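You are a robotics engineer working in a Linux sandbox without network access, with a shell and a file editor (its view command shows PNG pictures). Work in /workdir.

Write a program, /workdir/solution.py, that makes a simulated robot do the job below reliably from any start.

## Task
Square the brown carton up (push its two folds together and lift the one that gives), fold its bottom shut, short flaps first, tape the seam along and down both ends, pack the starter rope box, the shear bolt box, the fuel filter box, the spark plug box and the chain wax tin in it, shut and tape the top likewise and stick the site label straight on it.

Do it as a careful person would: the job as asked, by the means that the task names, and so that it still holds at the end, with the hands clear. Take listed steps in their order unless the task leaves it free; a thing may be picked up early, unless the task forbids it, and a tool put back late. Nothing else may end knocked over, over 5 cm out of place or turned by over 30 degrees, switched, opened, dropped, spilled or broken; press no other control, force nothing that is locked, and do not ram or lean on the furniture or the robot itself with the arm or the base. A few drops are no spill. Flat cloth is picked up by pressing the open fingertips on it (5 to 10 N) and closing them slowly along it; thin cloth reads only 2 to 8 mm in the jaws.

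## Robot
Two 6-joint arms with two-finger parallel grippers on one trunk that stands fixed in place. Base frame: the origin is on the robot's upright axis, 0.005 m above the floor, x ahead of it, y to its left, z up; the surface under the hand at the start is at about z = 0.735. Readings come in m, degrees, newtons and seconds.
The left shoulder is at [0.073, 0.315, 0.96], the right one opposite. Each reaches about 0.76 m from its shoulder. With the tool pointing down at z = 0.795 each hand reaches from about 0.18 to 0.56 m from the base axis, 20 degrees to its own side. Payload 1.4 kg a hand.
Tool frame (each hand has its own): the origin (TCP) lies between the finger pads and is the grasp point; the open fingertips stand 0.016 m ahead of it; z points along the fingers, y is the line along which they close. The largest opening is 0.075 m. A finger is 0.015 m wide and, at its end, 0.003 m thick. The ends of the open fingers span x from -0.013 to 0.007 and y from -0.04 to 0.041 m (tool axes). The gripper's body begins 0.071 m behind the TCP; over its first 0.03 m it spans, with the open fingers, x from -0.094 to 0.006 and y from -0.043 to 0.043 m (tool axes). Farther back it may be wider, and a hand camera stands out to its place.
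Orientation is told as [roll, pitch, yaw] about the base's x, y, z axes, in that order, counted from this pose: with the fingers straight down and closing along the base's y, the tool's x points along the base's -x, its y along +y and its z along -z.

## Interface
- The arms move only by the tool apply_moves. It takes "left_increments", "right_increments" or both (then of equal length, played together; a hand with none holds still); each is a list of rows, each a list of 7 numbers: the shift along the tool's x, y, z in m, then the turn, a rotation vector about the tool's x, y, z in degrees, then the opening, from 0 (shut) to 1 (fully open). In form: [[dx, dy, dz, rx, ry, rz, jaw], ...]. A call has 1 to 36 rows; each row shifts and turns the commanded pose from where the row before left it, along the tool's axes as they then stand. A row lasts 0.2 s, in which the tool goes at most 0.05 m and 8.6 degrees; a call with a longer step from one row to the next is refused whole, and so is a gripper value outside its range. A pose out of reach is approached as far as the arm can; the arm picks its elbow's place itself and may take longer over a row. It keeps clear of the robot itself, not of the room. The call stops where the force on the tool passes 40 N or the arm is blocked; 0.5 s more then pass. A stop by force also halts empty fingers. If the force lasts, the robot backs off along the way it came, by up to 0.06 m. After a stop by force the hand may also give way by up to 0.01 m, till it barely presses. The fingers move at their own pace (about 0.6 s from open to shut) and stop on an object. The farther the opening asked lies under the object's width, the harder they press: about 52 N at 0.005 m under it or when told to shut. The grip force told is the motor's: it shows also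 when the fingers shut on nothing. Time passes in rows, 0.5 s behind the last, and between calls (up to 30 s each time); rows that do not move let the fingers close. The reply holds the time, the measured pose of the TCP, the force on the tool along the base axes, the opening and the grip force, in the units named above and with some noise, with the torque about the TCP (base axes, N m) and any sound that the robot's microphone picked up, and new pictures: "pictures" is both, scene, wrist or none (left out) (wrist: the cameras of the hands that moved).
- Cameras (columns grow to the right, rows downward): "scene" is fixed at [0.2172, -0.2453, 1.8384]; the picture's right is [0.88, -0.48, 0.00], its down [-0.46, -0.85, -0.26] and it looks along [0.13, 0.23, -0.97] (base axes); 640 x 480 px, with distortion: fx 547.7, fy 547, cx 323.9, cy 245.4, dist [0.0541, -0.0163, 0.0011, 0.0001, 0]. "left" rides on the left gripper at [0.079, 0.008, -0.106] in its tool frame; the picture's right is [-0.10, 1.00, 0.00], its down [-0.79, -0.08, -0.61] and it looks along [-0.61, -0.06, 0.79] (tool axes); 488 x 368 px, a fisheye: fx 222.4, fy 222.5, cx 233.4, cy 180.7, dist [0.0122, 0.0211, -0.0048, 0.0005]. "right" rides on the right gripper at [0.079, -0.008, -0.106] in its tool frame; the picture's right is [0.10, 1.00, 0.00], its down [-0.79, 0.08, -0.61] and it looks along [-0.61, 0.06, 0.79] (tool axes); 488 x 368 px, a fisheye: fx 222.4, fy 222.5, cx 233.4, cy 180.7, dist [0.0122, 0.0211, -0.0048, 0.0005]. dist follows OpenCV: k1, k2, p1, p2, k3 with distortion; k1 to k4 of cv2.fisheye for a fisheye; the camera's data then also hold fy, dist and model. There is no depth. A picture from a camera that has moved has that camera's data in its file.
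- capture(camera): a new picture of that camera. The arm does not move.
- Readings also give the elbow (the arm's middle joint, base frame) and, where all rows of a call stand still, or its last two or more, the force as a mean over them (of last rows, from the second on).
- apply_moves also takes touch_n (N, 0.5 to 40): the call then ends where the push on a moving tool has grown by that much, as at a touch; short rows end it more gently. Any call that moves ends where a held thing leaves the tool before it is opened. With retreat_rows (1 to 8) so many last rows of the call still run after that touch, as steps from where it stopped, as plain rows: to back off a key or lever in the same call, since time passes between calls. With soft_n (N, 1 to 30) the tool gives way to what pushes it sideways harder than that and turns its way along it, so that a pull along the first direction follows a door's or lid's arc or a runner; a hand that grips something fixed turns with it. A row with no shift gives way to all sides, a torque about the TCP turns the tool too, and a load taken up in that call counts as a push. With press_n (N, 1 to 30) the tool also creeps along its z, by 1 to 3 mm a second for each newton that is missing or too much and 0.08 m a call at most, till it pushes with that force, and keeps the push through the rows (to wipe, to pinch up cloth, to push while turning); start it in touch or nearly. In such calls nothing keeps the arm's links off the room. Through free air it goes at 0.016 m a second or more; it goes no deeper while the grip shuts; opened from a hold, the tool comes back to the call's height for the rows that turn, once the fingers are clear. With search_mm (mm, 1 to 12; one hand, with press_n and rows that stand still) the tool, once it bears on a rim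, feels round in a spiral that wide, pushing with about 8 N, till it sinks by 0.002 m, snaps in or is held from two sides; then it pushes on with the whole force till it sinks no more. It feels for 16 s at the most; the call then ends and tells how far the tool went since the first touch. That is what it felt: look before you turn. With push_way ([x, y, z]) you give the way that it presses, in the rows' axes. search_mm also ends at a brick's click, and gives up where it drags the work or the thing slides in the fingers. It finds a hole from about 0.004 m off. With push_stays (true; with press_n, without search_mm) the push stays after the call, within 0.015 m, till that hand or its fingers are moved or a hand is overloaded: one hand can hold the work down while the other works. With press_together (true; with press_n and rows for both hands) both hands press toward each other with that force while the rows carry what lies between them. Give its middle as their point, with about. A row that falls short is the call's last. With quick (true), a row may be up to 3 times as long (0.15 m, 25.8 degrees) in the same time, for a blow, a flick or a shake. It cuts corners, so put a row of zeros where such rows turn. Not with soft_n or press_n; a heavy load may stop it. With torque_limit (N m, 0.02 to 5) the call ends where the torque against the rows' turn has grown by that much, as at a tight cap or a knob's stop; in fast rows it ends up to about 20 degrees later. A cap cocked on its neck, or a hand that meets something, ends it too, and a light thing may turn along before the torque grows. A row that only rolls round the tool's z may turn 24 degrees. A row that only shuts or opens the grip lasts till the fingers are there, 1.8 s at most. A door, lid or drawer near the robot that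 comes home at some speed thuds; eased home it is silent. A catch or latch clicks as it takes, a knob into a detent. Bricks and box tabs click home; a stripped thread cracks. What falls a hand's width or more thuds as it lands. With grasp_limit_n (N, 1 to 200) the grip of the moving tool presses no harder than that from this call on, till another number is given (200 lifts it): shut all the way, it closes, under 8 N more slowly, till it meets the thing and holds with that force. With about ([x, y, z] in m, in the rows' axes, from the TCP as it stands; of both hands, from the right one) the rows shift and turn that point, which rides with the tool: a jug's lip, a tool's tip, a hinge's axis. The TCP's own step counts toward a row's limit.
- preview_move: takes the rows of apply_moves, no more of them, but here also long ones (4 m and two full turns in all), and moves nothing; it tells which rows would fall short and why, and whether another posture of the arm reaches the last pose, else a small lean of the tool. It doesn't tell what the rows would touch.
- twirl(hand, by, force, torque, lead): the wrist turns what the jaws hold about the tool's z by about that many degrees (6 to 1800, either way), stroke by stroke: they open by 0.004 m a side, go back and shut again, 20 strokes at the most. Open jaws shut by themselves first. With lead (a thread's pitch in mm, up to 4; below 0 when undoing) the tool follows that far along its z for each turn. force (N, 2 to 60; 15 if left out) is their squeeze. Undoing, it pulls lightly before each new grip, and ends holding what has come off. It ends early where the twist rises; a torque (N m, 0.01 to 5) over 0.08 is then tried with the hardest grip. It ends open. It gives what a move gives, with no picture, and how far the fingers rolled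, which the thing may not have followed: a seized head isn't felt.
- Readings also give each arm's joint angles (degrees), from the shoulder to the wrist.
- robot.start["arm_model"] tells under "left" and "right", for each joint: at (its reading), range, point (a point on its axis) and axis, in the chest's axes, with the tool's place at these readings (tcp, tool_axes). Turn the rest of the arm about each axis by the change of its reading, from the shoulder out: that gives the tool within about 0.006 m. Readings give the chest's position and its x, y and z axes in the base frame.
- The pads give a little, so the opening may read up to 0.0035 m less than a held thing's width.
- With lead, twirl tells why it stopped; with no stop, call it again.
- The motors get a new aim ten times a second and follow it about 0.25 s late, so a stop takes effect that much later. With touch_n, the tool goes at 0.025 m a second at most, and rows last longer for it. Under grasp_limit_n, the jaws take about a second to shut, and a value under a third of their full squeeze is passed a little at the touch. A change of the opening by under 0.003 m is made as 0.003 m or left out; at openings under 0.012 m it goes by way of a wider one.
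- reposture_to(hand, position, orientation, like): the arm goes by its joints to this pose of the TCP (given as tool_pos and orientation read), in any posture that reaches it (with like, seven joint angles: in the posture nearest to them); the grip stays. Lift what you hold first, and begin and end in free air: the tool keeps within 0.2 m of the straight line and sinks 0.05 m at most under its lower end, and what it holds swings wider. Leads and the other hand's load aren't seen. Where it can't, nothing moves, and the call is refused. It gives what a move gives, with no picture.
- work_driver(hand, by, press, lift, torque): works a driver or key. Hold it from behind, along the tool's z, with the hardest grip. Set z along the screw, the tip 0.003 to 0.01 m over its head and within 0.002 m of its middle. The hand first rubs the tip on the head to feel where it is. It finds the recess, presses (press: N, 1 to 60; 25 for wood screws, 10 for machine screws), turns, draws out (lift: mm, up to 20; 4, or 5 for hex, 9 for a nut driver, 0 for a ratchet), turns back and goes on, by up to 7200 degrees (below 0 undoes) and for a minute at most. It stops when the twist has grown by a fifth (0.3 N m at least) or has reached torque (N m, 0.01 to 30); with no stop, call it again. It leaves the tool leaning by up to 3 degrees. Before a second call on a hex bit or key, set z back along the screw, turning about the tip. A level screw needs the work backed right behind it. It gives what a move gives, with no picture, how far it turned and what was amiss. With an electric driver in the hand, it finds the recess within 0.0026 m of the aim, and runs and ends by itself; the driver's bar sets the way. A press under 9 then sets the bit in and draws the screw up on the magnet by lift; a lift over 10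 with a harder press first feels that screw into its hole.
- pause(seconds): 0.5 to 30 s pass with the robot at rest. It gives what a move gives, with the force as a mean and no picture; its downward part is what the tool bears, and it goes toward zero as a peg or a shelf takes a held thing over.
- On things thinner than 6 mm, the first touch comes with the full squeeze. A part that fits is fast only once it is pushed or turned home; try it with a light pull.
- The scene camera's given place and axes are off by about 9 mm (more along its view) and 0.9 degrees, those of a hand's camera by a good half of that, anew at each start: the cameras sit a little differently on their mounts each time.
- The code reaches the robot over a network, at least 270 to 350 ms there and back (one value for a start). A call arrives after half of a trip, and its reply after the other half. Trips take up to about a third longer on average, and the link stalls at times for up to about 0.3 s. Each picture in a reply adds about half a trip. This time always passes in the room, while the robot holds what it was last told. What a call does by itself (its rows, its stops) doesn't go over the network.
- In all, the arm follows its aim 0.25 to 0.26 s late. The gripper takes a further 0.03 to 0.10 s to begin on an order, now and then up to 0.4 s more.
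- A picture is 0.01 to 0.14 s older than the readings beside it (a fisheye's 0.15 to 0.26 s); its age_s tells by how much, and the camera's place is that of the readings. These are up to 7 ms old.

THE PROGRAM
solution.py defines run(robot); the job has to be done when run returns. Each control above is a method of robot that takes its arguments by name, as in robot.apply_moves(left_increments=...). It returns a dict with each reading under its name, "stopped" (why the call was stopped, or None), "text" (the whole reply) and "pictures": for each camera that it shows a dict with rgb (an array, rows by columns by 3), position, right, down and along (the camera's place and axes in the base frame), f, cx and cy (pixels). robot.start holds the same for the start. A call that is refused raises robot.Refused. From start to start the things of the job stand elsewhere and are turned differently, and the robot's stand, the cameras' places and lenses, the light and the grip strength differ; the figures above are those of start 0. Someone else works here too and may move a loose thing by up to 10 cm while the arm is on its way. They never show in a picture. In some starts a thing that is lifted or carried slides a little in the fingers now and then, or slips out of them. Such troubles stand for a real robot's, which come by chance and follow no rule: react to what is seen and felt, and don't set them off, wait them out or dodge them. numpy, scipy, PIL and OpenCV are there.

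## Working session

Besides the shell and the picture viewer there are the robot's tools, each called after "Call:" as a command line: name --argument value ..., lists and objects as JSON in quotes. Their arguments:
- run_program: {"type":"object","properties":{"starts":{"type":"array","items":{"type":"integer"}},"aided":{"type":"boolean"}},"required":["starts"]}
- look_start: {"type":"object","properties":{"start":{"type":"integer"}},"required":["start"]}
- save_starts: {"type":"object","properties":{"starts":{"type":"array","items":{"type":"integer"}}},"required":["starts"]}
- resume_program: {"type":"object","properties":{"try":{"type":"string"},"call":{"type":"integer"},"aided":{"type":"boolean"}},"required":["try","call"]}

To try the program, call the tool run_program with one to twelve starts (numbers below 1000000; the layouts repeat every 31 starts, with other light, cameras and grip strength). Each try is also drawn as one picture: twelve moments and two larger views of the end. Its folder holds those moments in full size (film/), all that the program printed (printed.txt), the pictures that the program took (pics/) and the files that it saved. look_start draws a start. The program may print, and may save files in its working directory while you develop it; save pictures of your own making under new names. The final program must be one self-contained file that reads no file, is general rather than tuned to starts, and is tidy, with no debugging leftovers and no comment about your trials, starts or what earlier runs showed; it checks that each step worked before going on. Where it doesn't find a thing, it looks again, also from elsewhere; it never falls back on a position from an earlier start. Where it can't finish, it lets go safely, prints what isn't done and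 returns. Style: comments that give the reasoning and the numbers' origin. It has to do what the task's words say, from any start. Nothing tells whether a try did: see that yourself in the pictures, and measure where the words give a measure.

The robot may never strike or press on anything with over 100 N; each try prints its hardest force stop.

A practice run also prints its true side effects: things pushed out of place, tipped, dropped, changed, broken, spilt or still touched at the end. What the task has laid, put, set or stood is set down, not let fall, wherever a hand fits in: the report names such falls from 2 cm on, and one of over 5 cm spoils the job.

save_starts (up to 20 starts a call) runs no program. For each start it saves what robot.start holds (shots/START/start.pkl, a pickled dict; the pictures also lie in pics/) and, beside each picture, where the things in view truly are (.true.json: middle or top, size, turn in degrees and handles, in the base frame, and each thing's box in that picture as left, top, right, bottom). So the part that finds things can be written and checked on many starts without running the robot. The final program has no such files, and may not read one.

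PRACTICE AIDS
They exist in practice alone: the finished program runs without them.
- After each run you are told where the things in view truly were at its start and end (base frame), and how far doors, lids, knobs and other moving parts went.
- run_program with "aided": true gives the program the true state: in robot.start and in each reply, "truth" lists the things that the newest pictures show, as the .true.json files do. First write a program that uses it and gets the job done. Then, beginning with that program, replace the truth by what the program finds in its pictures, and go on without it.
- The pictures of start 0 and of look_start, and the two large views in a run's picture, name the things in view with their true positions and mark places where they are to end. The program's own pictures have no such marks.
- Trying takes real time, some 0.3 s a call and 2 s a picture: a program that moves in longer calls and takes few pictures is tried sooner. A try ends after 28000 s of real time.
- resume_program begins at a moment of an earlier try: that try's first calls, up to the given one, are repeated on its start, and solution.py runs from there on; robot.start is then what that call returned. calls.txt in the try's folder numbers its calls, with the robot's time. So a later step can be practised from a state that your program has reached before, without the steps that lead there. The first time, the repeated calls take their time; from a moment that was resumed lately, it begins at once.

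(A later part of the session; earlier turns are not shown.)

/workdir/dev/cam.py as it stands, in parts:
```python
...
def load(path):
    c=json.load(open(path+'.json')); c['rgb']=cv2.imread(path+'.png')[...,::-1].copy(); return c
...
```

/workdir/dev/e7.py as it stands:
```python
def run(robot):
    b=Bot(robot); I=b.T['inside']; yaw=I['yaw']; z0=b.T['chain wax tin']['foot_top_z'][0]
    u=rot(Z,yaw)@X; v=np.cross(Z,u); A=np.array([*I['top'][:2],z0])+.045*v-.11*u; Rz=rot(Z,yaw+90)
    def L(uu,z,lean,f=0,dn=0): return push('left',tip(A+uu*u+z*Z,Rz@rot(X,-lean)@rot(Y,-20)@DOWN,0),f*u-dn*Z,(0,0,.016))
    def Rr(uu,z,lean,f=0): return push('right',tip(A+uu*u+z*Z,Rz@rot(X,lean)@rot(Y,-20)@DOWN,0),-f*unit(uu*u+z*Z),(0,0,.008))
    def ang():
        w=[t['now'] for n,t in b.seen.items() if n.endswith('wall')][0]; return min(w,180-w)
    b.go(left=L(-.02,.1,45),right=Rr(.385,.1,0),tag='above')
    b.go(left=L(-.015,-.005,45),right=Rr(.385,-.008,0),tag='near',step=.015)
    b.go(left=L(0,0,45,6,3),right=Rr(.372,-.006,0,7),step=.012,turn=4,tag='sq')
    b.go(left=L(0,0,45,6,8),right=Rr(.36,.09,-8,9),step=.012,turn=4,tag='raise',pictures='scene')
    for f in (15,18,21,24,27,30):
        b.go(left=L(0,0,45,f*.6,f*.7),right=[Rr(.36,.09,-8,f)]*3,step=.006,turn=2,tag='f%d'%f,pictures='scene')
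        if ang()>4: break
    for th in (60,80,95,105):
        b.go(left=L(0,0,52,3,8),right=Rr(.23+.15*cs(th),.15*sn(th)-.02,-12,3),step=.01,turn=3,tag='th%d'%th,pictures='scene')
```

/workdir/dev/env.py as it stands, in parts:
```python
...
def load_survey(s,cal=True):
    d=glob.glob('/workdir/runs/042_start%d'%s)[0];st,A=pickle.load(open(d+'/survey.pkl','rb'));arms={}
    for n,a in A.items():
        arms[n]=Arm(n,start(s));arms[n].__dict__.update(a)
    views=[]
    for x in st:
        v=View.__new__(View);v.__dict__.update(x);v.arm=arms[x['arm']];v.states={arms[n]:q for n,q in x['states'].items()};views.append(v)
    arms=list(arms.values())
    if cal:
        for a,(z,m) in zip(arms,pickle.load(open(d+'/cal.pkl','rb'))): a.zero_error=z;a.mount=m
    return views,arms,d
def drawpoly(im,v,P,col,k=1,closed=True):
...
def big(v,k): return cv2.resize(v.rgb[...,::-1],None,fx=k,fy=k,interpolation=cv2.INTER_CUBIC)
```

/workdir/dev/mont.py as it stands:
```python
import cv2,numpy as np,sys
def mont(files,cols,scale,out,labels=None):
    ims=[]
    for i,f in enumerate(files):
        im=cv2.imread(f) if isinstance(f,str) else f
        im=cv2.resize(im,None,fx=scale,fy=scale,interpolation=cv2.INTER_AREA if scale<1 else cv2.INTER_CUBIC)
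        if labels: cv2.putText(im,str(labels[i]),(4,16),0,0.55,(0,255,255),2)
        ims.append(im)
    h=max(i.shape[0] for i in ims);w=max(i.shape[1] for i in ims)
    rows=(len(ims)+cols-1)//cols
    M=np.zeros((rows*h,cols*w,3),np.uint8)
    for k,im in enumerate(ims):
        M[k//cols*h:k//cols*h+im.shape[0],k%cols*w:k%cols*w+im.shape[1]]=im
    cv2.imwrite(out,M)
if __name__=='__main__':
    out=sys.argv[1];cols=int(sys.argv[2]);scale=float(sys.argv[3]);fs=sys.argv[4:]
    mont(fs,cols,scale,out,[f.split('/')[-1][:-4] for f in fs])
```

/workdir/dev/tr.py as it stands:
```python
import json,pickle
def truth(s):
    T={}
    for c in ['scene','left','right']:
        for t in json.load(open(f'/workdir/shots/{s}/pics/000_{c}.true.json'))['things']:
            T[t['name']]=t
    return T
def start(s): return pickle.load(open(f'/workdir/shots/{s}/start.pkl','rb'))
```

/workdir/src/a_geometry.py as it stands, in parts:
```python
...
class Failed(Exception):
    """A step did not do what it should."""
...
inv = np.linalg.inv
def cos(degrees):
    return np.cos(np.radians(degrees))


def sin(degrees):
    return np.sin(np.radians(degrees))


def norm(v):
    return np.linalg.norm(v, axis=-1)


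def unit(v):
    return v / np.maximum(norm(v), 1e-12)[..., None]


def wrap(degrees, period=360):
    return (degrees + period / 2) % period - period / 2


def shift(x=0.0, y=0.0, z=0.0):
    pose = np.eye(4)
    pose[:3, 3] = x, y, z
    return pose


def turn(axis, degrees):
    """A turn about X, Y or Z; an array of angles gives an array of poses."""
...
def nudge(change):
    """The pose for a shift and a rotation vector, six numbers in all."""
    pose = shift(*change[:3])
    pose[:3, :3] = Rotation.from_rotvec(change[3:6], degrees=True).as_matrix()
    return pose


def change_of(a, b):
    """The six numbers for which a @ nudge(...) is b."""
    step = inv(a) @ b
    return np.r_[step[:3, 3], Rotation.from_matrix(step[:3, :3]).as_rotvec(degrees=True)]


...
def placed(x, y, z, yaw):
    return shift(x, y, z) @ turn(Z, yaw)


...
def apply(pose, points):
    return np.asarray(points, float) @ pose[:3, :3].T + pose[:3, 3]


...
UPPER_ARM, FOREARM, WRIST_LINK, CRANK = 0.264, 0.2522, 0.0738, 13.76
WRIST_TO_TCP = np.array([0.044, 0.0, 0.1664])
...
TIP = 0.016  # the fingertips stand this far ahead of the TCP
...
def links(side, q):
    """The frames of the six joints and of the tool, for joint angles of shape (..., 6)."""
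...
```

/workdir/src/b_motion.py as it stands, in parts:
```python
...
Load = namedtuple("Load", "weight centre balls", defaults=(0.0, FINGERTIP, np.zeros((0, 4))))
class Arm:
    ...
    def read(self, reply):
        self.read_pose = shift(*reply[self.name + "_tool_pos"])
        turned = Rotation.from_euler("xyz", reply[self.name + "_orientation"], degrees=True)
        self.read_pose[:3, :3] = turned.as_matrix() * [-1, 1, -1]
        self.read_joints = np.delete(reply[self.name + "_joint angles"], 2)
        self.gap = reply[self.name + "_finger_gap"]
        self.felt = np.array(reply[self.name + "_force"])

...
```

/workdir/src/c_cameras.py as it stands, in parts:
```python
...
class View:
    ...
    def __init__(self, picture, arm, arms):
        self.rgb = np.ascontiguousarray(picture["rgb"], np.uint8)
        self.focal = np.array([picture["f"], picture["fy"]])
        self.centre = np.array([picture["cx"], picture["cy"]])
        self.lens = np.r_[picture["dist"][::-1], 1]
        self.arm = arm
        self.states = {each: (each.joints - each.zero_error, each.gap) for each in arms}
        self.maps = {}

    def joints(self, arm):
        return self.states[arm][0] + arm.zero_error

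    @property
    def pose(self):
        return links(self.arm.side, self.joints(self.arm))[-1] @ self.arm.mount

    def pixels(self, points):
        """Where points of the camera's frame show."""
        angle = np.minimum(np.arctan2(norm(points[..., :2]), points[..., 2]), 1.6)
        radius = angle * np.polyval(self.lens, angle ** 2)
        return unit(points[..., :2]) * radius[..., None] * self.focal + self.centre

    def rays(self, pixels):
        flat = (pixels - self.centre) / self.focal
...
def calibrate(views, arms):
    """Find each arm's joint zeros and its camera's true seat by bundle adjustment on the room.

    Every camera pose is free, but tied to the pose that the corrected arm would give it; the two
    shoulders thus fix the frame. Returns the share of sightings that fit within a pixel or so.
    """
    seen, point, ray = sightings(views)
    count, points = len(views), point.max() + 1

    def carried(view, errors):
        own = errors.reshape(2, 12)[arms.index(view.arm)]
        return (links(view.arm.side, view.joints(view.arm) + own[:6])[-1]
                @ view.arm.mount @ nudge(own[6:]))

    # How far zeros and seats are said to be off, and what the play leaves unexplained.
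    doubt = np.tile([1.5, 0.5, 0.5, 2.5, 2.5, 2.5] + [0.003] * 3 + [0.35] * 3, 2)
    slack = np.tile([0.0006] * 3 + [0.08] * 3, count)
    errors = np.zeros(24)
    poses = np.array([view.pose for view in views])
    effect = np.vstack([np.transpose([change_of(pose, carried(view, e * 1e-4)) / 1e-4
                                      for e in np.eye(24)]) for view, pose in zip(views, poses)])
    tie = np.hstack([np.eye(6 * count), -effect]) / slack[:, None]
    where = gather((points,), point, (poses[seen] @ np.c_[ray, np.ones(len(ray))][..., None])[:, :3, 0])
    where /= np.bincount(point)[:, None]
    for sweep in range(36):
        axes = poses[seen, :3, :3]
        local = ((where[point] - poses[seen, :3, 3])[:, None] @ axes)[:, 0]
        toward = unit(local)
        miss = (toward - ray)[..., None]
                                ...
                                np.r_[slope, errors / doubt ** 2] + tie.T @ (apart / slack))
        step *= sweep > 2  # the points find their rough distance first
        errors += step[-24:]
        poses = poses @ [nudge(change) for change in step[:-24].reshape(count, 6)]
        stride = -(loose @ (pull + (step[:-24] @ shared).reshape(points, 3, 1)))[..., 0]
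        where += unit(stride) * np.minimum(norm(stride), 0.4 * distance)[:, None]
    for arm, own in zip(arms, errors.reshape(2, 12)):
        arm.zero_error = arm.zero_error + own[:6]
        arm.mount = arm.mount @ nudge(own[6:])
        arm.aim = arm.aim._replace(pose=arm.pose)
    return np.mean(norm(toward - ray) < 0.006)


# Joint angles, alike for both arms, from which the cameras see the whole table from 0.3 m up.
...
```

View /workdir/v/a.png

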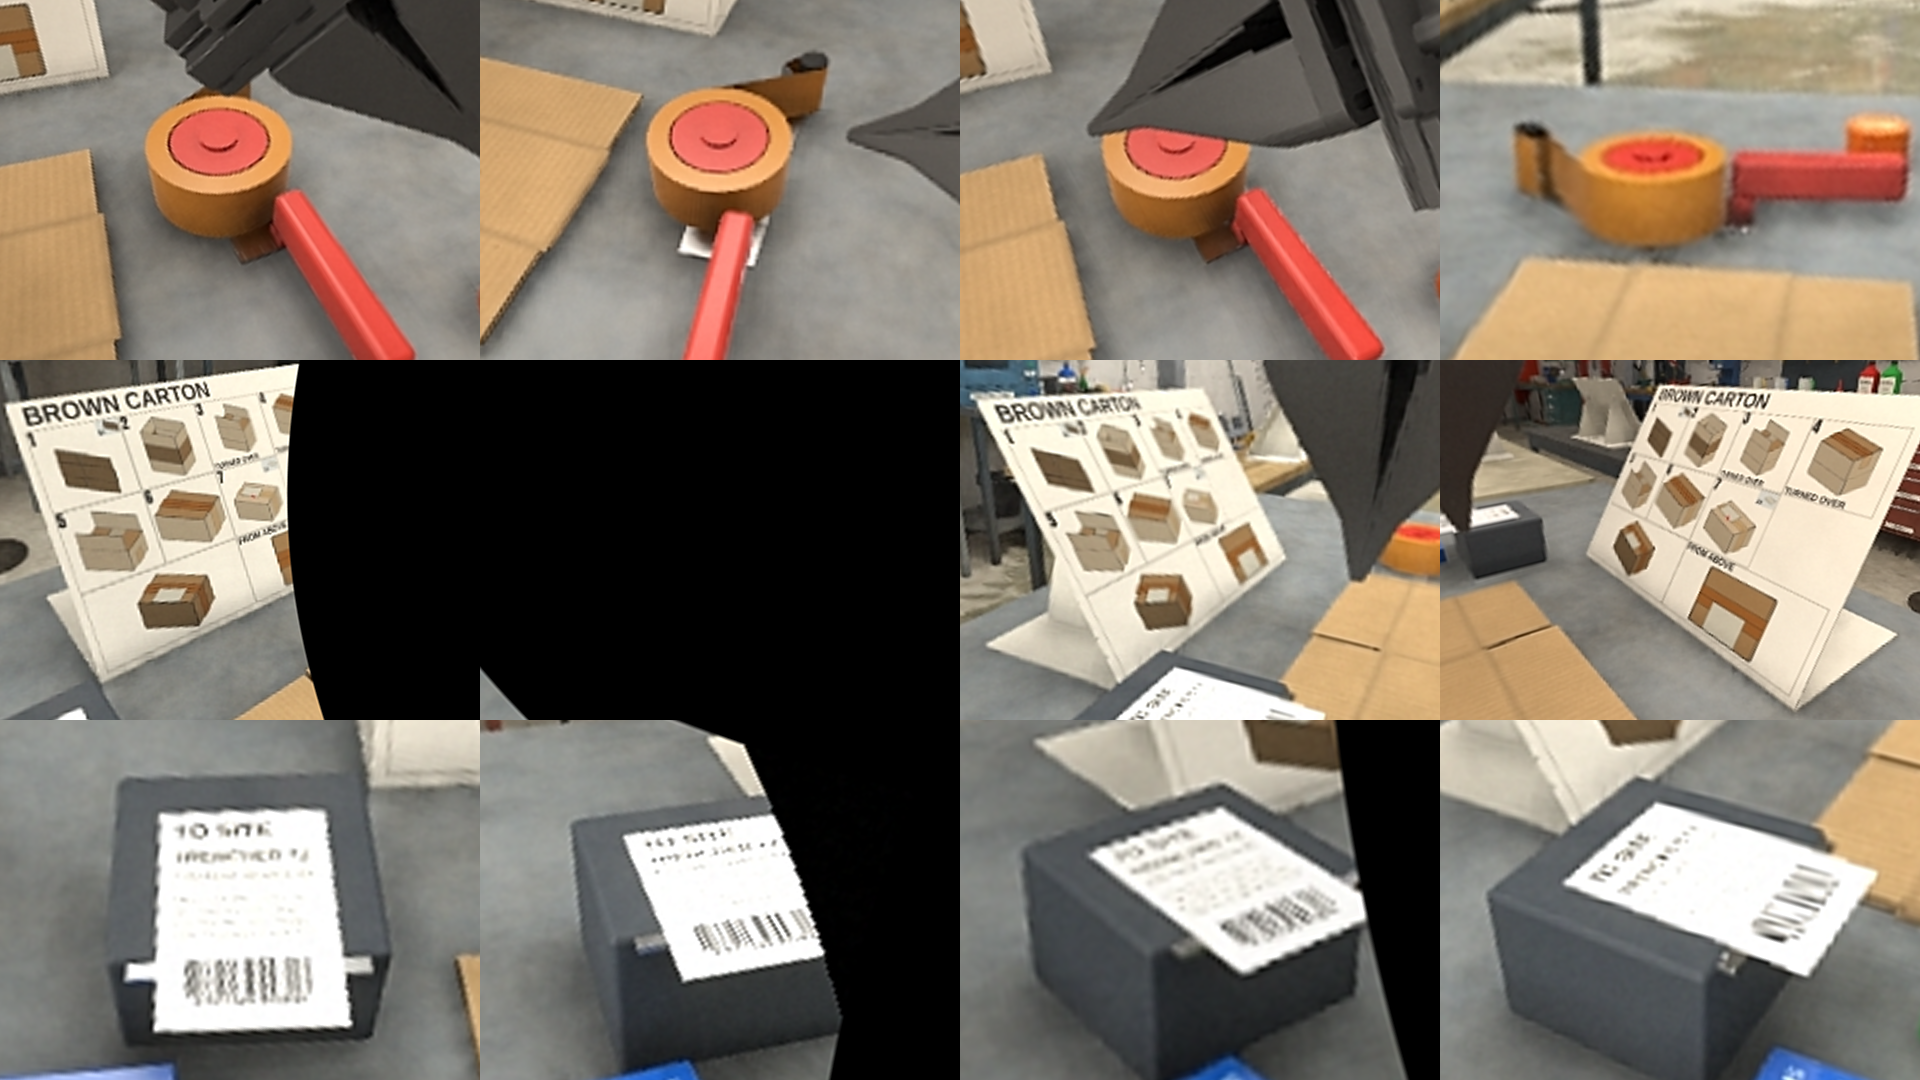

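```bash
cd /workdir/src && cat > d_shapes.py <<'EOF'


# ---------------------------------------------------------------- shapes (measured in pictures)

def prism(outline, low, high):
    """The four-cornered faces of an upright prism over a convex outline."""
    count = len(outline)
    rings = [np.c_[outline, np.full(count, z)] for z in (low, high)]
    faces = [[rings[0][i - 1], rings[0][i], rings[1][i], rings[1][i - 1]] for i in range(count)]
    faces += [ring[[i, i + 1, -i - 2, -i - 1]] for ring in rings for i in range(count // 2 - 1)]
    return np.array(faces)


def rectangle(x0, x1, y0, y1):
    return np.array([[x0, y0], [x1, y0], [x1, y1], [x0, y1]])


def circle(x, y, radius, count=12):
    angles = np.arange(count) * 360 / count
    return np.c_[x + radius * cos(angles), y + radius * sin(angles)]


def sheet(x0, x1, y0, y1, z=0.0):
    return np.c_[rectangle(x0, x1, y0, y1), np.full(4, z)][None]


def block(x0, x1, y0, y1, z0, z1, pose=np.eye(4)):
    """An obstacle: the pose of its middle and its half sizes."""
    low, high = np.array([x0, y0, z0]), np.array([x1, y1, z1])
    return pose @ shift(*(low + high) / 2), (high - low) / 2


def balls_along(a, b, radius, spacing=None):
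    count = int(norm(np.subtract(b, a)) / (spacing or radius)) + 2
    return np.c_[np.linspace(a, b, count), np.full(count, radius)]


def balls_round(faces, spacing=0.02):
    """Small balls along the faces' edges."""
    balls = [balls_along(face[i - 1], face[i], 0.001, spacing) for face in faces for i in range(4)]
    return np.unique(np.vstack(balls).round(4), axis=0)


def moved(pose, balls):
    """Balls (x, y, z, radius) carried by one pose or by each of an array of poses."""
    centres = balls[:, :3] @ pose[..., :3, :3].mT + pose[..., None, :3, 3]
    return np.concatenate([centres, np.broadcast_to(balls[:, 3:], centres[..., :1].shape)], -1)


def distance_to(blocks, balls):
    """The least gap between any of the blocks and each set of balls."""
    least = np.ones(balls.shape[:-2])
    for pose, half in blocks:
        out = np.abs((balls[..., :3] - pose[:3, 3]) @ pose[:3, :3]) - half
        gaps = norm(np.maximum(out, 0)) + np.minimum(out.max(-1), 0) - balls[..., 3]
        least = np.minimum(least, gaps.min(-1))
    return least


# A finger is a wedge: its sections' height over the tip, extent along -x, and thickness.
FINGER = np.vstack([sheet(-width, 0.006, 0, thick, TIP - height) for height, width, thick in [
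    (0, 0.009, 0.003), (0.01, 0.016, 0.004), (0.02, 0.025, 0.006), (0.03, 0.035, 0.009),
    (0.042, 0.047, 0.015), (0.055, 0.062, 0.022), (0.07, 0.088, 0.032)]])
PALM = prism(circle(-0.044, 0, 0.052), TIP - 0.1, TIP - 0.07)
FINGER_BALLS = balls_round(FINGER, 0.025)
PALM_BALLS = np.vstack([
    balls_round(PALM[:12], 0.03),
    balls_along([-0.044, 0, -0.08], -WRIST_TO_TCP, 0.033),  # motors
    balls_along([-0.01, 0, -0.125], [0.07, 0, -0.125], 0.012),  # the camera's stalk
    [[0.086, 0, -0.115, 0.026]]])  # the camera
CHEST = [block(-0.15, 0.12, -0.38, 0.38, 0.87, 0.925), block(-0.12, 0.08, -0.09, 0.09, 0, 1.8)]


def arm_balls(side, q, gap, load=Load()):
    """Balls that outline hand, load and forearm, for joint angles of shape (..., 6)."""
    frames = links(side, q)
    finger = FINGER_BALLS + [0, gap / 2, 0, 0]
    tool = np.vstack([finger, finger * [1, -1, 1, 1], PALM_BALLS, load.balls])
    return np.concatenate([
        moved(frames[..., 6, :, :], tool),
        moved(frames[..., 3, :, :], balls_along([0, 0, 0], WRIST_LINK * Z, 0.042)),
        moved(frames[..., 2, :, :], balls_along([-0.04, 0, 0], FOREARM * Z, 0.042))], -2)


# The carton: the walls' lengths between their hinges (on the inner faces) and their height, the
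# flaps' depth, and the card. Short flaps are hinged one card lower, so that they lie underneath.
LONG, SHORT, HEIGHT, FLAP, CARD = 0.22, 0.15, 0.101, 0.075, 0.004


def carton_walls(corner=90.0):
    """Each wall's frame (x along it, y inward, z along the tube) and length, about the middle.
    In order: at -y, +x, +y and -x. corner is the angle at the fold between the last and first."""
    half = LONG / 2 * X, SHORT / 2 * np.array([cos(corner), sin(corner), 0])
    return [(placed(*-half[1], 0), LONG), (placed(*half[0], corner), SHORT),
            (placed(*half[1], 180), LONG), (placed(*-half[0], 180 + corner), SHORT)]


def carton_panels(corner, flaps):
    """Frame, length and depth (along z) of the walls, the four flaps at +z and those at -z."""
    panels = []
    for k, (wall, length) in enumerate(carton_walls(corner)):
        rim = HEIGHT / 2 - CARD * (k % 2)
        panels += [(wall @ shift(z=-rim), length + CARD, 2 * rim)]
        panels += [(wall @ turn(Y, 180 * end) @ shift(z=rim) @ turn(X, -flaps[k + 4 * end]),
                    length - 0.006, FLAP) for end in (0, 1)]
    return panels


def carton_faces(corner, flaps):
    return np.array([apply(pose, [[-length / 2, y, 0], [length / 2, y, 0],
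                                  [length / 2, y, depth], [-length / 2, y, depth]])
                     for pose, length, depth in carton_panels(corner, flaps) for y in (0, -CARD)])


# The things to pack: colour and size. The tin is round.
GOODS = {"starter rope box": ("blue", (0.08, 0.054, 0.024)),
         "shear bolt box": ("red", (0.07, 0.048, 0.03)),
         "fuel filter box": ("green", (0.078, 0.04, 0.038)),
         "spark plug box": ("yellow", (0.088, 0.026, 0.026)),
         "chain wax tin": ("orange", (0.054, 0.054, 0.035))}

# The tape gun as it lies on its side plate: x from the handle to the roller, z up from its middle.
GUN_HALF = 0.029
HANDLE_Y = -0.0176
ROLLER, ROLLER_RADIUS = np.array([0.142, -0.051, 0]), 0.012
GUN_HANDLE = prism(rectangle(-0.1535, -0.022, HANDLE_Y - 0.011, HANDLE_Y + 0.011), -0.016, 0.016)
GUN_HUB = prism(circle(0.039, 0.0075, 0.037), 0.024, 0.025)
GUN_ROLL = prism(circle(0.039, 0.0075, 0.056), -0.024, 0.024)

# The label about its middle, x along it and away from the robot, and the feeder under it.
LABEL_HALF = np.array([0.057, 0.038])
LABEL_SHEET = sheet(-LABEL_HALF[0], LABEL_HALF[0], -LABEL_HALF[1], LABEL_HALF[1])
FEEDER_HEIGHT = 0.0755
FEEDER = (-0.033, 0.085, -0.06, 0.06, -FEEDER_HEIGHT, 0)
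EOF
cat > e_sight.py <<'EOF'


# ---------------------------------------------------------------- finding things in pictures

# Colours with the table taken as neutral grey of brightness 1: the hue and how far it may be off,
# the least and greatest saturation, and the least brightness.
COLOURS = {"card": (31, 7, 0.25, 0.6, 0.35), "tape": (29, 9, 0.55, 1, 0.35),
           "blue": (220, 20, 0.22, 1, 0.6), "red": (0, 11, 0.28, 1, 0.5),
           "green": (124, 30, 0.22, 1, 0.4), "yellow": (47, 8, 0.36, 1, 0.6),
           "orange": (20, 7, 0.36, 1, 0.6), "gun": (14, 24, 0.45, 1, 0.45),
           "white": (0, 360, -1, 0.16, 1.3), "table": (0, 360, -1, 0.09, 0.62)}


def ramp(value, width):
    return np.clip(value / width, -1, 1)


def sample(image, pixels):
    """An image's values at pixels of any shape; zero outside."""
    grid = np.float32(pixels).reshape(len(pixels), -1, 2)
    values = cv2.remap(image, grid, None, cv2.INTER_LINEAR)
    return values.reshape(pixels.shape[:-1] + image.shape[2:])


def rims(faces, count=6):
    """Points round each face, close enough together for a fisheye's bent lines."""
    shares = (np.arange(count) / count)[:, None]
    points = faces[:, :, None] + (np.roll(faces, -1, 1) - faces)[:, :, None] * shares
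    return points.reshape(len(faces), -1, 3)


def silhouette(view, faces):
    mask = np.zeros(view.rgb.shape[:2], np.uint8)
    points = apply(view.inverse, rims(faces))
    for outline in view.pixels(points[points[..., 2].max(1) > 0]):
        cv2.fillPoly(mask, [np.int32(outline * 16)], 1, shift=4)
    return mask


def unhidden(view):
    """1 where a picture shows the room, 0 where it shows the robot or the lens's rim."""
    rows, columns = view.rgb.shape[:2]
    hidden = np.uint8(norm(np.dstack(np.meshgrid(range(columns), range(rows))) - view.centre)
                      > 1.08 * view.focal[0])
    for arm, (_, gap) in view.states.items():
        q = view.joints(arm)
        wedge = np.array([[a[i - 1], a[i], b[i], b[i - 1]] for a, b in zip(FINGER, FINGER[1:])
                          for i in range(4)]) + gap / 2 * Y
        hidden |= silhouette(view, apply(links(arm.side, q)[-1],
                                         np.vstack([wedge, wedge * [1, -1, 1], PALM])))
        balls = moved(view.inverse, arm_balls(arm.side, q, gap))
        for ball in balls[(balls[:, 3] > 0.01) & (balls[:, 2] > balls[:, 3])]:
            size = view.focal[0] * np.arcsin(ball[3] / norm(ball[:3]))
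            cv2.circle(hidden, np.int32(view.pixels(ball[:3])).tolist(), int(size), 1, -1)
    return 1 - cv2.dilate(hidden, np.ones((9, 9)))


def balance(views):
    """Learn the table's colour in one camera: the bluish grey among all that is seen at its height."""
    ground = np.mgrid[0.3:0.62:0.01, -0.45:0.45:0.01, 0.74:0.741].reshape(3, -1).T
    shown = np.vstack([sample(view.rgb * unhidden(view)[..., None], view.project(ground))
                       for view in views]).astype(float)
    shown = shown[shown.min(1) > 50]
    warmth = (shown[:, 0] - shown[:, 2]) / shown.sum(1)
    low, high = np.percentile(warmth, [8, 40])
    return np.median(shown[(warmth > low) & (warmth < high)], axis=0)


def evidence(view, colour):
    """For each pixel: 1 if it has the colour, -1 if not, 0 if that can't be told."""
    if not view.maps:
        view.maps["hsv"] = cv2.cvtColor(np.float32(view.rgb / view.arm.grey), cv2.COLOR_RGB2HSV)
        view.maps["unhidden"] = unhidden(view)
    if colour not in view.maps:
        hue, saturation, value = np.moveaxis(view.maps["hsv"], -1, 0)
        middle, off, least, most, bright = COLOURS[colour]
        found = np.min([ramp(off - np.abs(wrap(hue - middle)), 3), ramp(value - bright, 0.15),
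                        ramp(saturation - least, 0.1)], axis=0)
        pale = ramp(most + 0.04 * (most == 1) - saturation, 0.04)
        # What is too deep a brown for card may be tape on it as well as the roll beside it.
        found = np.minimum(found, np.maximum(pale, 0) if colour == "card" else pale)
        # Closing wipes out print and slits.
        found = cv2.morphologyEx(np.float32(found), cv2.MORPH_CLOSE, np.ones((5, 5)))
        view.maps[colour] = found * view.maps["unhidden"]
    return view.maps[colour]


CELL = 0.005
GROUND = np.dstack(np.mgrid[0.05:0.95:CELL, -0.85:0.85:CELL])


def from_above(views, colour, height):
    """What the views say of a colour on a level plane; only what lies in it shows alike in all."""
    plane = np.dstack([GROUND, np.full(GROUND.shape[:2], height)])
    said = np.array([sample(evidence(view, colour), view.project(plane))
                     / norm(plane - view.pose[:3, 3]) ** 2 for view in views])
    return np.float32(said.sum(0) / (np.abs(said).sum(0) + 0.3))


def likely_places(plan, faces, yaws):
    """(score, x, y, yaw) for each yaw, best first: where the faces, seen from above, lie on the
    colour and have none of it round them."""
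    reach = int(norm(faces[..., :2]).max() / CELL) + 4
    places = []
    for yaw in yaws:
        inside = np.zeros((2 * reach + 1,) * 2, np.float32)
        for face in apply(turn(Z, yaw), faces):
            cv2.fillPoly(inside, [np.int32((face[:, 1::-1] / CELL + reach) * 16)], 1, shift=4)
        around = cv2.dilate(inside, np.ones((7, 7))) - inside
        score = cv2.filter2D(plan, -1, inside / inside.sum() - around / around.sum(),
                             borderType=cv2.BORDER_CONSTANT) / 2
        places.append((score.max(), *GROUND.reshape(-1, 2)[score.argmax()], yaw))
    return sorted(places, reverse=True)


def outline_misses(view, colour, faces, reach):
    """Along a model's outline: which of its rim points show, their outward normals and lengths in
    the picture, and how far out (in pixels; nan if nowhere near) the colour ends there."""
    ends = view.project(rims(faces, 12))
    middles = ends[:, 1::2].reshape(-1, 2)
    along = (np.roll(ends[:, ::2], -1, 1) - ends[:, ::2]).reshape(-1, 2)
    normals = unit(along[:, ::-1] * [1, -1])
    mask, found = np.float32(silhouette(view, faces)), evidence(view, colour)
    sides = sample(mask, middles - 1.5 * normals) - sample(mask, middles + 1.5 * normals)
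    shows = np.flatnonzero((np.abs(sides) > 0.6) & (sample(view.maps["unhidden"], middles) > 0))
    if not len(shows):
        return shows, np.zeros((0, 2)), np.zeros(0), np.zeros(0)
    normals = normals[shows] * np.sign(sides[shows, None])
    steps = np.arange(-reach - 3, reach + 3.1, 0.5)
    profile = sample(found, middles[shows, None] + steps[:, None] * normals[:, None])
    runs = cv2.blur(profile, (5, 1))
    inner, outer = runs[:, 3:-9], -runs[:, 9:-3]
    edge = (inner + outer) * (np.minimum(inner, outer) > 0.25)
    best = (edge * (1 - 0.25 * (steps[6:-6] / max(reach, 8)) ** 2)).argmax(1)
    misses = np.where(edge.max(1) > 0, steps[6:-6][best], np.nan)
    return shows, normals, np.minimum(norm(along[shows]), 25), misses


Fit = namedtuple("Fit", "values match shown doubt")


def fit(views, model, values, doubt, reaches=(14, 10, 7, 5, 4, 3, 3)):
    """Adjust a model's values until its outlines lie on the colours' edges in all the views.

    model(values) gives {colour: faces}. match is the share of the outline that lies within two
    pixels of an edge, shown the outline's length in pixels, doubt what is left of the first doubt.
    """
    first, doubt = np.array(values, float), np.array(doubt, float)
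    values = first.copy()
    for reach in reaches:
        parts = model(values)
        varied = [model(values + change) for change in np.diag(doubt * 1e-3)]
        normal, slope = np.eye(len(values)), (first - values) / doubt
        matched = shown = 0.0
        for colour, faces in parts.items():
            points = np.array([rims(each[colour], 12)[:, 1::2].reshape(-1, 3)
                               for each in [parts] + varied])
            for view in views:
                shows, normals, lengths, misses = outline_misses(view, colour, faces, reach)
                pixels = view.project(points[:, shows])
                effect = ((pixels[1:] - pixels[0]) * normals).sum(-1) / 1e-3
                # About every 20 pixels of outline count as one measurement good to a pixel.
                weights = np.nan_to_num(lengths / 20 / (1 + (2.5 * misses / reach) ** 2))
                normal += effect * weights @ effect.T
                slope += effect @ (weights * np.nan_to_num(misses))
                matched += lengths[np.abs(misses) <= 2].sum()
                shown += lengths.sum()
        values += np.linalg.solve(normal, slope) * doubt
    return Fit(values, matched / max(shown, 1), shown, np.sqrt(np.diag(inv(normal))) * doubt)
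EOF
python3 - <<'EOF'
s=open('c_cameras.py').read()
s=s.replace('''        self.maps = {}

    def joints''','''        self.maps = {}
        self.place()

    def joints''').replace('''    @property
    def pose(self):
        return links(self.arm.side, self.joints(self.arm))[-1] @ self.arm.mount
''','''    def place(self):
        self.pose = links(self.arm.side, self.joints(self.arm))[-1] @ self.arm.mount
        self.inverse = inv(self.pose)

    def project(self, points):
        return self.pixels(apply(self.inverse, points))
''').replace('''        arm.aim = arm.aim._replace(pose=arm.pose)
''','''        arm.aim = arm.aim._replace(pose=arm.pose)
    for view in views:
        view.place()
''').replace("Returns the share of sightings that fit within a pixel or so.","Returns the points that fit within a pixel or so.").replace('''    return np.mean(norm(toward - ray) < 0.006)''','''    fitting = norm(toward - ray) < 0.006
    if fitting.mean() < 0.6:
        raise Failed("the cameras could not be calibrated")
    return where[np.bincount(point, fitting) >= 3]''')
open('c_cameras.py','w').write(s)
s=open('../dev/env.py').read()
s=s.replace("    return views,arms,d","    for v in views: v.place()\n    for a in arms: a.grey=balance([v for v in views if v.arm is a])\n    return views,arms,d")
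s+='''
def outline(im,v,faces,col=(255,0,255)):
    cv2.drawContours(im,cv2.findContours(silhouette(v,faces),cv2.RETR_LIST,cv2.CHAIN_APPROX_NONE)[0],-1,col,1)
'''
open('../dev/env.py','w').write(s)
EOF
cd /workdir; cat > dev/cal/chk.py <<'EOF'
exec(open('/workdir/dev/env.py').read())
def measure(s,views,show=True):
    T=truth(s);E=[];P=[]
    for n,(col,(a,b,c)) in list(GOODS.items())+[('site label',('white',(.076,.114,.0002)))]:
        F=prism(circle(0,0,a/2) if 'tin' in n else rectangle(-a/2,a/2,-b/2,b/2),-c/2,c/2);t=T[n];x0=[*t['centre'],t['yaw']];t0=time.time()
        f=fit(views,lambda x:{col:apply(placed(*x),F)},x0,[.03,.03,.03,20]);E.append(f.values-x0);P.append(x0[:3])
        if show: print(s,col,((f.values-x0)*[1e3,1e3,1e3,1]).round(1),'%.2f %d %.1fs'%(f.match,f.shown,time.time()-t0),end=' |')
    print()
if __name__=='__main__':
  ims=[]
  for s in (2,6,14,20,24,29):
    views,arms,d=load_survey(s);measure(s,views)
    if s in(2,29):
        for i in (10,14,15): v=views[i];im=big(v,1);cv2.drawContours(im,cv2.findContours(cv2.dilate(v.maps['unhidden'],np.ones((9,9))),cv2.RETR_LIST,cv2.CHAIN_APPROX_NONE)[0],-1,(0,255,255),1);ims.append(im[::-1,::-1].copy())
        ims.append(cv2.resize(np.uint8(127+127*np.dstack([from_above(views,c,.74) for c in('table','table','card')]))[::-1,::-1],(488,368)))
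  mont(ims,4,1,'/workdir/v/a.png',['']*12)
EOF
python3 dev/cal/chk.py
```

```text
2 blue [-1.9 -2.4 -2.1 -1.5] 0.95 1509 0.2s |2 red [-4.8  0.  -0.5 -1.6] 0.98 1625 0.1s |2 green [-4.7 -3.  -4.9 -0.5] 0.96 2021 0.1s |2 yellow [-2.  -1.7  0.4 -0.9] 0.92 1184 0.1s |2 orange [-19.7  -8.8  -1.9 -21.5] 0.96 2387 0.1s |2 white [-2.2 -6.  -8.6 -1. ] 0.91 2763 0.1s |
6 blue [-0.1  7.2 -5.8  0.9] 0.90 2874 0.2s |6 red [ 1.8  7.3 -6.1  1.3] 0.80 2654 0.1s |6 green [ 2.6  5.3 -7.6  1.3] 0.93 2463 0.1s |6 yellow [ 3.2  4.2 -5.2  0.6] 0.90 2022 0.1s |6 orange [16.7  2.9 -0.1  2.6] 0.77 1177 0.1s |6 white [ 4.9  8.3 -9.7  1.3] 0.89 5247 0.1s |
14 blue [  4.8 -13.1   0.1  -0.6] 0.84 1302 0.2s |14 red [  5.4 -11.8   1.3  -0.3] 0.91 1378 0.1s |14 green [ -0.5 -14.8  -4.3   0.1] 0.99 2192 0.1s |14 yellow [  3.3 -11.9  -0.7  -1.2] 0.71 1531 0.1s |14 orange [-9.5 -9.5  0.7  2.2] 0.97 2215 0.1s |14 white [  3.9 -14.2  -3.5  -1. ] 0.89 2545 0.1s |
20 blue [-7.8 -1.4  0.6 -0.9] 0.92 2818 0.2s |20 red [-5.6 -0.8  0.1 -0.5] 0.93 1887 0.1s |20 green [-7.8 -1.2 -1.2 -0.4] 0.99 2721 0.1s |20 yellow [-5.  -1.2 -0.1 -0.2] 0.96 1509 0.1s |20 orange [-13.7  -2.9   1.   -0.9] 0.87 1404 0.1s |20 white [-7.4 -2.6 -2.3 -1.1] 0.96 6146 0.1s |
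24 blue [-11.    0.8  -4.    0.9] 0.97 1307 0.2s |24 red [-9.7  0.6 -2.8  0.2] 0.99 1496 0.1s |24 green [-8.8  2.  -5.   1. ] 0.91 2442 0.1s |24 yellow [-9.1  0.5 -3.3  1.4] 0.98 2103 0.1s |24 orange [-7.4  1.5 -6.3  4.2] 0.98 1098 0.1s |24 white [-8.4  1.6 -6.2  0.6] 0.91 5289 0.1s |
29 blue [ 10.  -18.6  -3.7  -1.9] 0.79 2123 0.2s |29 red [  4.4 -12.   -0.3  -2.5] 0.82 2277 0.1s |29 green [ -1.9 -14.2  -2.2  -2.3] 0.92 2426 0.1s |29 yellow [-1.8 -9.  -1.  -2.8] 0.88 1968 0.1s |29 orange [-34.9  -2.8   6.1   2.1] 0.91 1404 0.1s |29 white [ -1.  -20.4  -3.7  -2.8] 0.84 5269 0.1s |
```

View /workdir/v/a.png

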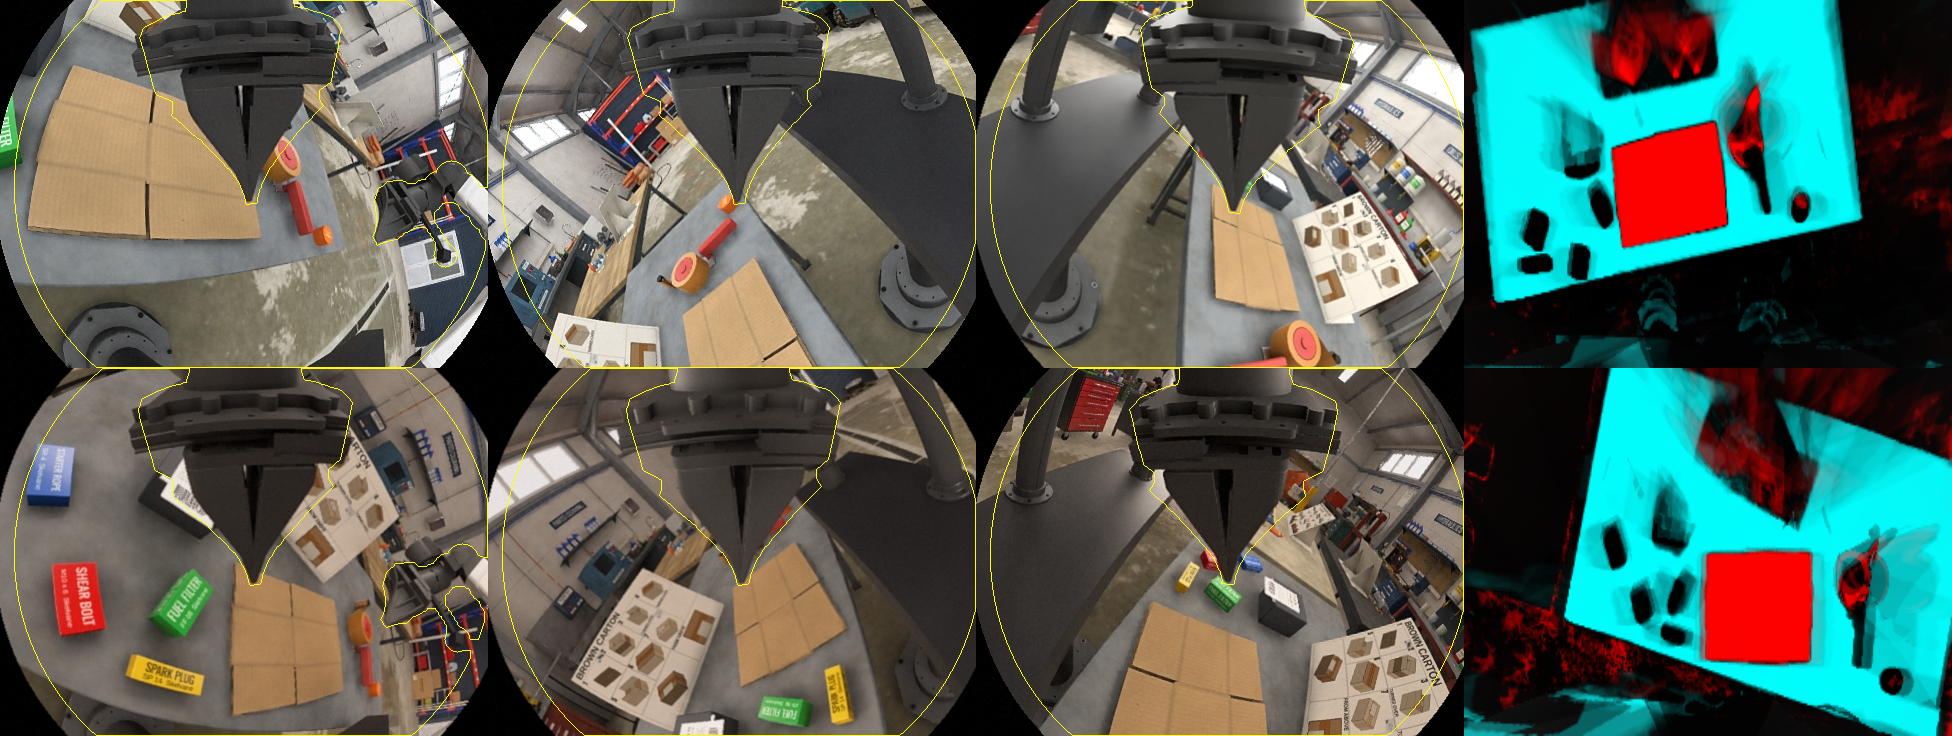

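```bash
cd /workdir && python3 - <<'EOF'
s=open('src/c_cameras.py').read()
s=s.replace("errors.reshape(2, 12)","errors.reshape(2, -1)").replace("return (links(view.arm.side, view.joints(view.arm) + own[:6])[-1]","return (shift(*own[12:]) @ links(view.arm.side, view.joints(view.arm) + own[:6])[-1]")
s=s.replace("[1.5, 0.5, 0.5, 2.5, 2.5, 2.5] + [0.003] * 3 + [0.35] * 3, 2)","[0.5, 0.5, 0.5, 3, 3, 3] + [0.003] * 3 + [0.35] * 3 + [0.01] * 3, 2)").replace("np.zeros(24)","np.zeros(30)").replace("np.eye(24)","np.eye(30)").replace("-24","-30")
s=s.replace("        arm.mount = arm.mount @ nudge(own[6:])\n","        arm.mount = arm.mount @ nudge(own[6:])\n        arm.base = own[12:]\n").replace("self.pose = links(","self.pose = shift(*getattr(self.arm,'base',(0,0,0))) @ links(").replace("    fitting = ","    print('chi',(apart/slack).reshape(-1,6).std(0))\n    fitting = ")
open('/tmp/c2.py','w').write(s)
EOF
cat > /tmp/t.py <<'EOF'
exec(open('/workdir/dev/cal/chk.py').read().split("if __name__")[0])
exec(open('/tmp/c2.py').read())
for s in (2,6,14,20,24,29):
    views,arms,d=load_survey(s,False);m=[a.mount for a in arms];calibrate(views,arms)
    for a,m0 in zip(arms,m): print(a.zero_error.round(2),(change_of(m0,a.mount)*[1e3,1e3,1e3,1,1,1]).round(1),(a.base*1000).round(1),'tcp err at start',((links(a.side,np.delete(start(s)[a.name+'_joint angles'],2)+a.zero_error)[-1,:3,3]-start(s)[a.name+'_tool_pos'])*1000).round(1))
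    measure(s,views)
EOF
python3 /tmp/t.py
```

```text
chi [0.656 0.365 0.544 1.204 1.815 1.75 ]
[-0.78  0.32 -0.4   1.01 -0.08 -6.98] [-3.  -5.8  0.2  0.2  0.3  0.4] [ -2.7  -4.1 -20. ] tcp err at start [-2.5  7.2  1.4]
[ 0.98  0.31 -0.58  4.2   0.41 -0.98] [ 5.7  0.3  4.1  0.1 -0.4 -0.6] [ 19.4   1.4 -21.6] tcp err at start [-14.  -10.7   2.4]
2 blue [-15.6   4.4 -21.4   0.9] 0.91 1760 0.2s |2 red [-13.    4.4 -20.    0.5] 0.95 1716 0.1s |2 green [-10.8   6.3 -23.7   1.5] 0.95 2147 0.1s |2 yellow [-15.2   2.3 -19.1   1.1] 0.92 1172 0.1s |2 orange [ -0.9   5.9 -20.9   2.5] 0.97 2546 0.1s |2 white [-11.2   7.4 -27.5   0.9] 0.72 3689 0.1s |
chi [0.669 0.33  0.538 1.087 1.727 1.573]
[ 0.34  0.31 -0.42 -0.95  1.31 -0.67] [-1.7  1.8 -5.3 -0.2  0.1  0.2] [13.   5.7 -1.2] tcp err at start [ 4.6  4.7 -0.1]
[ 0.07  0.49 -0.17 -3.69 -0.14 -0.02] [-3.9 -3.   3.2  0.4 -0.2  0. ] [4.3 5.4 3. ] tcp err at start [15.9  3.1 -4.5]
6 blue [12.6  7.8 -5.   0.1] 0.92 2772 0.2s |6 red [12.9  8.5 -5.2  0.5] 0.80 2624 0.1s |6 green [12.6  6.8 -6.9  0.5] 0.92 2418 0.1s |6 yellow [13.4  7.  -4.8 -0.1] 0.90 2036 0.1s |6 orange [16.3  6.5  0.9  1.6] 0.77 1107 0.1s |6 white [13.8  7.9 -9.1  0.5] 0.89 5112 0.1s |
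chi [0.468 0.547 0.618 0.998 1.166 1.516]
[ 0.76 -0.19 -0.39 -1.05 -1.4   6.1 ] [ 5.1  4.5 -4.5 -0.6  0.2 -0.2] [-2.7 11.6 17.8] tcp err at start [11.1 -2.8  1.6]
[-0.62  0.06 -0.3   0.73  1.57  0.19] [-1.6  0.3 -6.3 -0.1  0.1  0.1] [-4.1  7.4 21.2] tcp err at start [ 5.9 -6.4  0.2]
14 blue [ 3.9 -0.8 16.8 -0.8] 0.81 736 0.2s |14 red [ 3.3  0.  18.2 -0.8] 0.98 693 0.1s |14 green [-1.8 -4.1 13.3 -0.2] 0.97 1981 0.1s |14 yellow [ 1.5 -0.5 16.7 -0.9] 0.79 1043 0.1s |14 orange [-11.5  -2.2  18.    1.4] 0.92 1920 0.1s |14 white [ 1.7 -2.8 14.1 -0.9] 0.92 1675 0.1s |
chi [0.637 0.345 0.52  0.79  1.463 1.196]
[ 0.11 -0.32 -0.13  0.78  1.69  0.5 ] [ 1.3  2.2 -7.9  0.1  0.1 -0. ] [-1.2 -2.   0.6] tcp err at start [-4.8  1.   4.1]
[ 0.39 -0.19 -0.08  2.21  0.48  1.41] [-3.1  0.7 -8.2 -0.1 -0.1  0. ] [9.  0.3 0.5] tcp err at start [-8.1 -3.2  2.7]
20 blue [-8.8  3.2  1.7  0.1] 0.91 2802 0.2s |20 red [-7.7  1.4  1.1  0.4] 0.91 1840 0.1s |20 green [-7.1  2.6  0.5  0.6] 0.98 2737 0.1s |20 yellow [-7.8  2.4  0.6  0.8] 0.93 1515 0.1s |20 orange [-1.2  1.1  1.8 -1.4] 0.85 1399 0.1s |20 white [-7.3  3.4 -1.1 -0.1] 0.97 6204 0.1s |
chi [0.469 0.481 0.521 1.208 1.002 1.455]
[ 0.14  0.17 -0.36  1.45  1.8   3.65] [ 4.7 -1.6  0.6 -0.4  0.2 -0. ] [10.5 -7.2 14.4] tcp err at start [-6.1 -2.9  2.8]
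[-0.28  0.2  -0.1   0.38 -1.67 -3.86] [ 2.2  9.6 -2.9  0.2  0.5  0.3] [11.8 -5.  15.4] tcp err at start [-2.7 -1.3  0.5]
24 blue [-1.7 -5.2 11.7  1.2] 0.95 1355 0.2s |24 red [-0.3 -5.9 13.2  0.1] 0.93 1177 0.1s |24 green [ 1.  -3.6 10.9  1. ] 0.91 2186 0.1s |24 yellow [ 1.2 -5.7 12.4  1.4] 0.97 2085 0.1s |24 orange [ 4.7 -2.4  9.5 11.2] 0.94 1271 0.1s |24 white [ 1.6 -4.2  9.2  0.7] 0.90 4492 0.1s |
chi [0.52  0.427 0.474 1.599 1.759 2.137]
[ 0.55 -0.13 -0.19 -2.71  1.02 -1.21] [-0.3 -0.1  4.8 -0.6  0.1  0.1] [-22.7  -6.8  -5.3] tcp err at start [10.2 -5.3 -0.2]
[-0.19 -0.24 -0.15  4.35 -0.14  2.09] [-0.9  0.8  1.6 -0.5  0.6  0.5] [  4.1  -6.3 -11.7] tcp err at start [-14.6  -7.5   5.3]
29 blue [-13.4  -6.4 -12.4   0.6] 0.78 2322 0.2s |29 red [-15.7  -5.6  -8.6  -0.3] 0.81 2411 0.1s |29 green [-16.2  -7.1 -10.6   0.1] 0.93 2445 0.1s |29 yellow [-16.4  -5.8  -9.1   0. ] 0.87 1980 0.1s |29 orange [-17.4  -3.7  -3.2  -5. ] 0.87 1556 0.1s |29 white [-16.1  -6.7 -12.   -0.2] 0.82 5746 0.1s |
```

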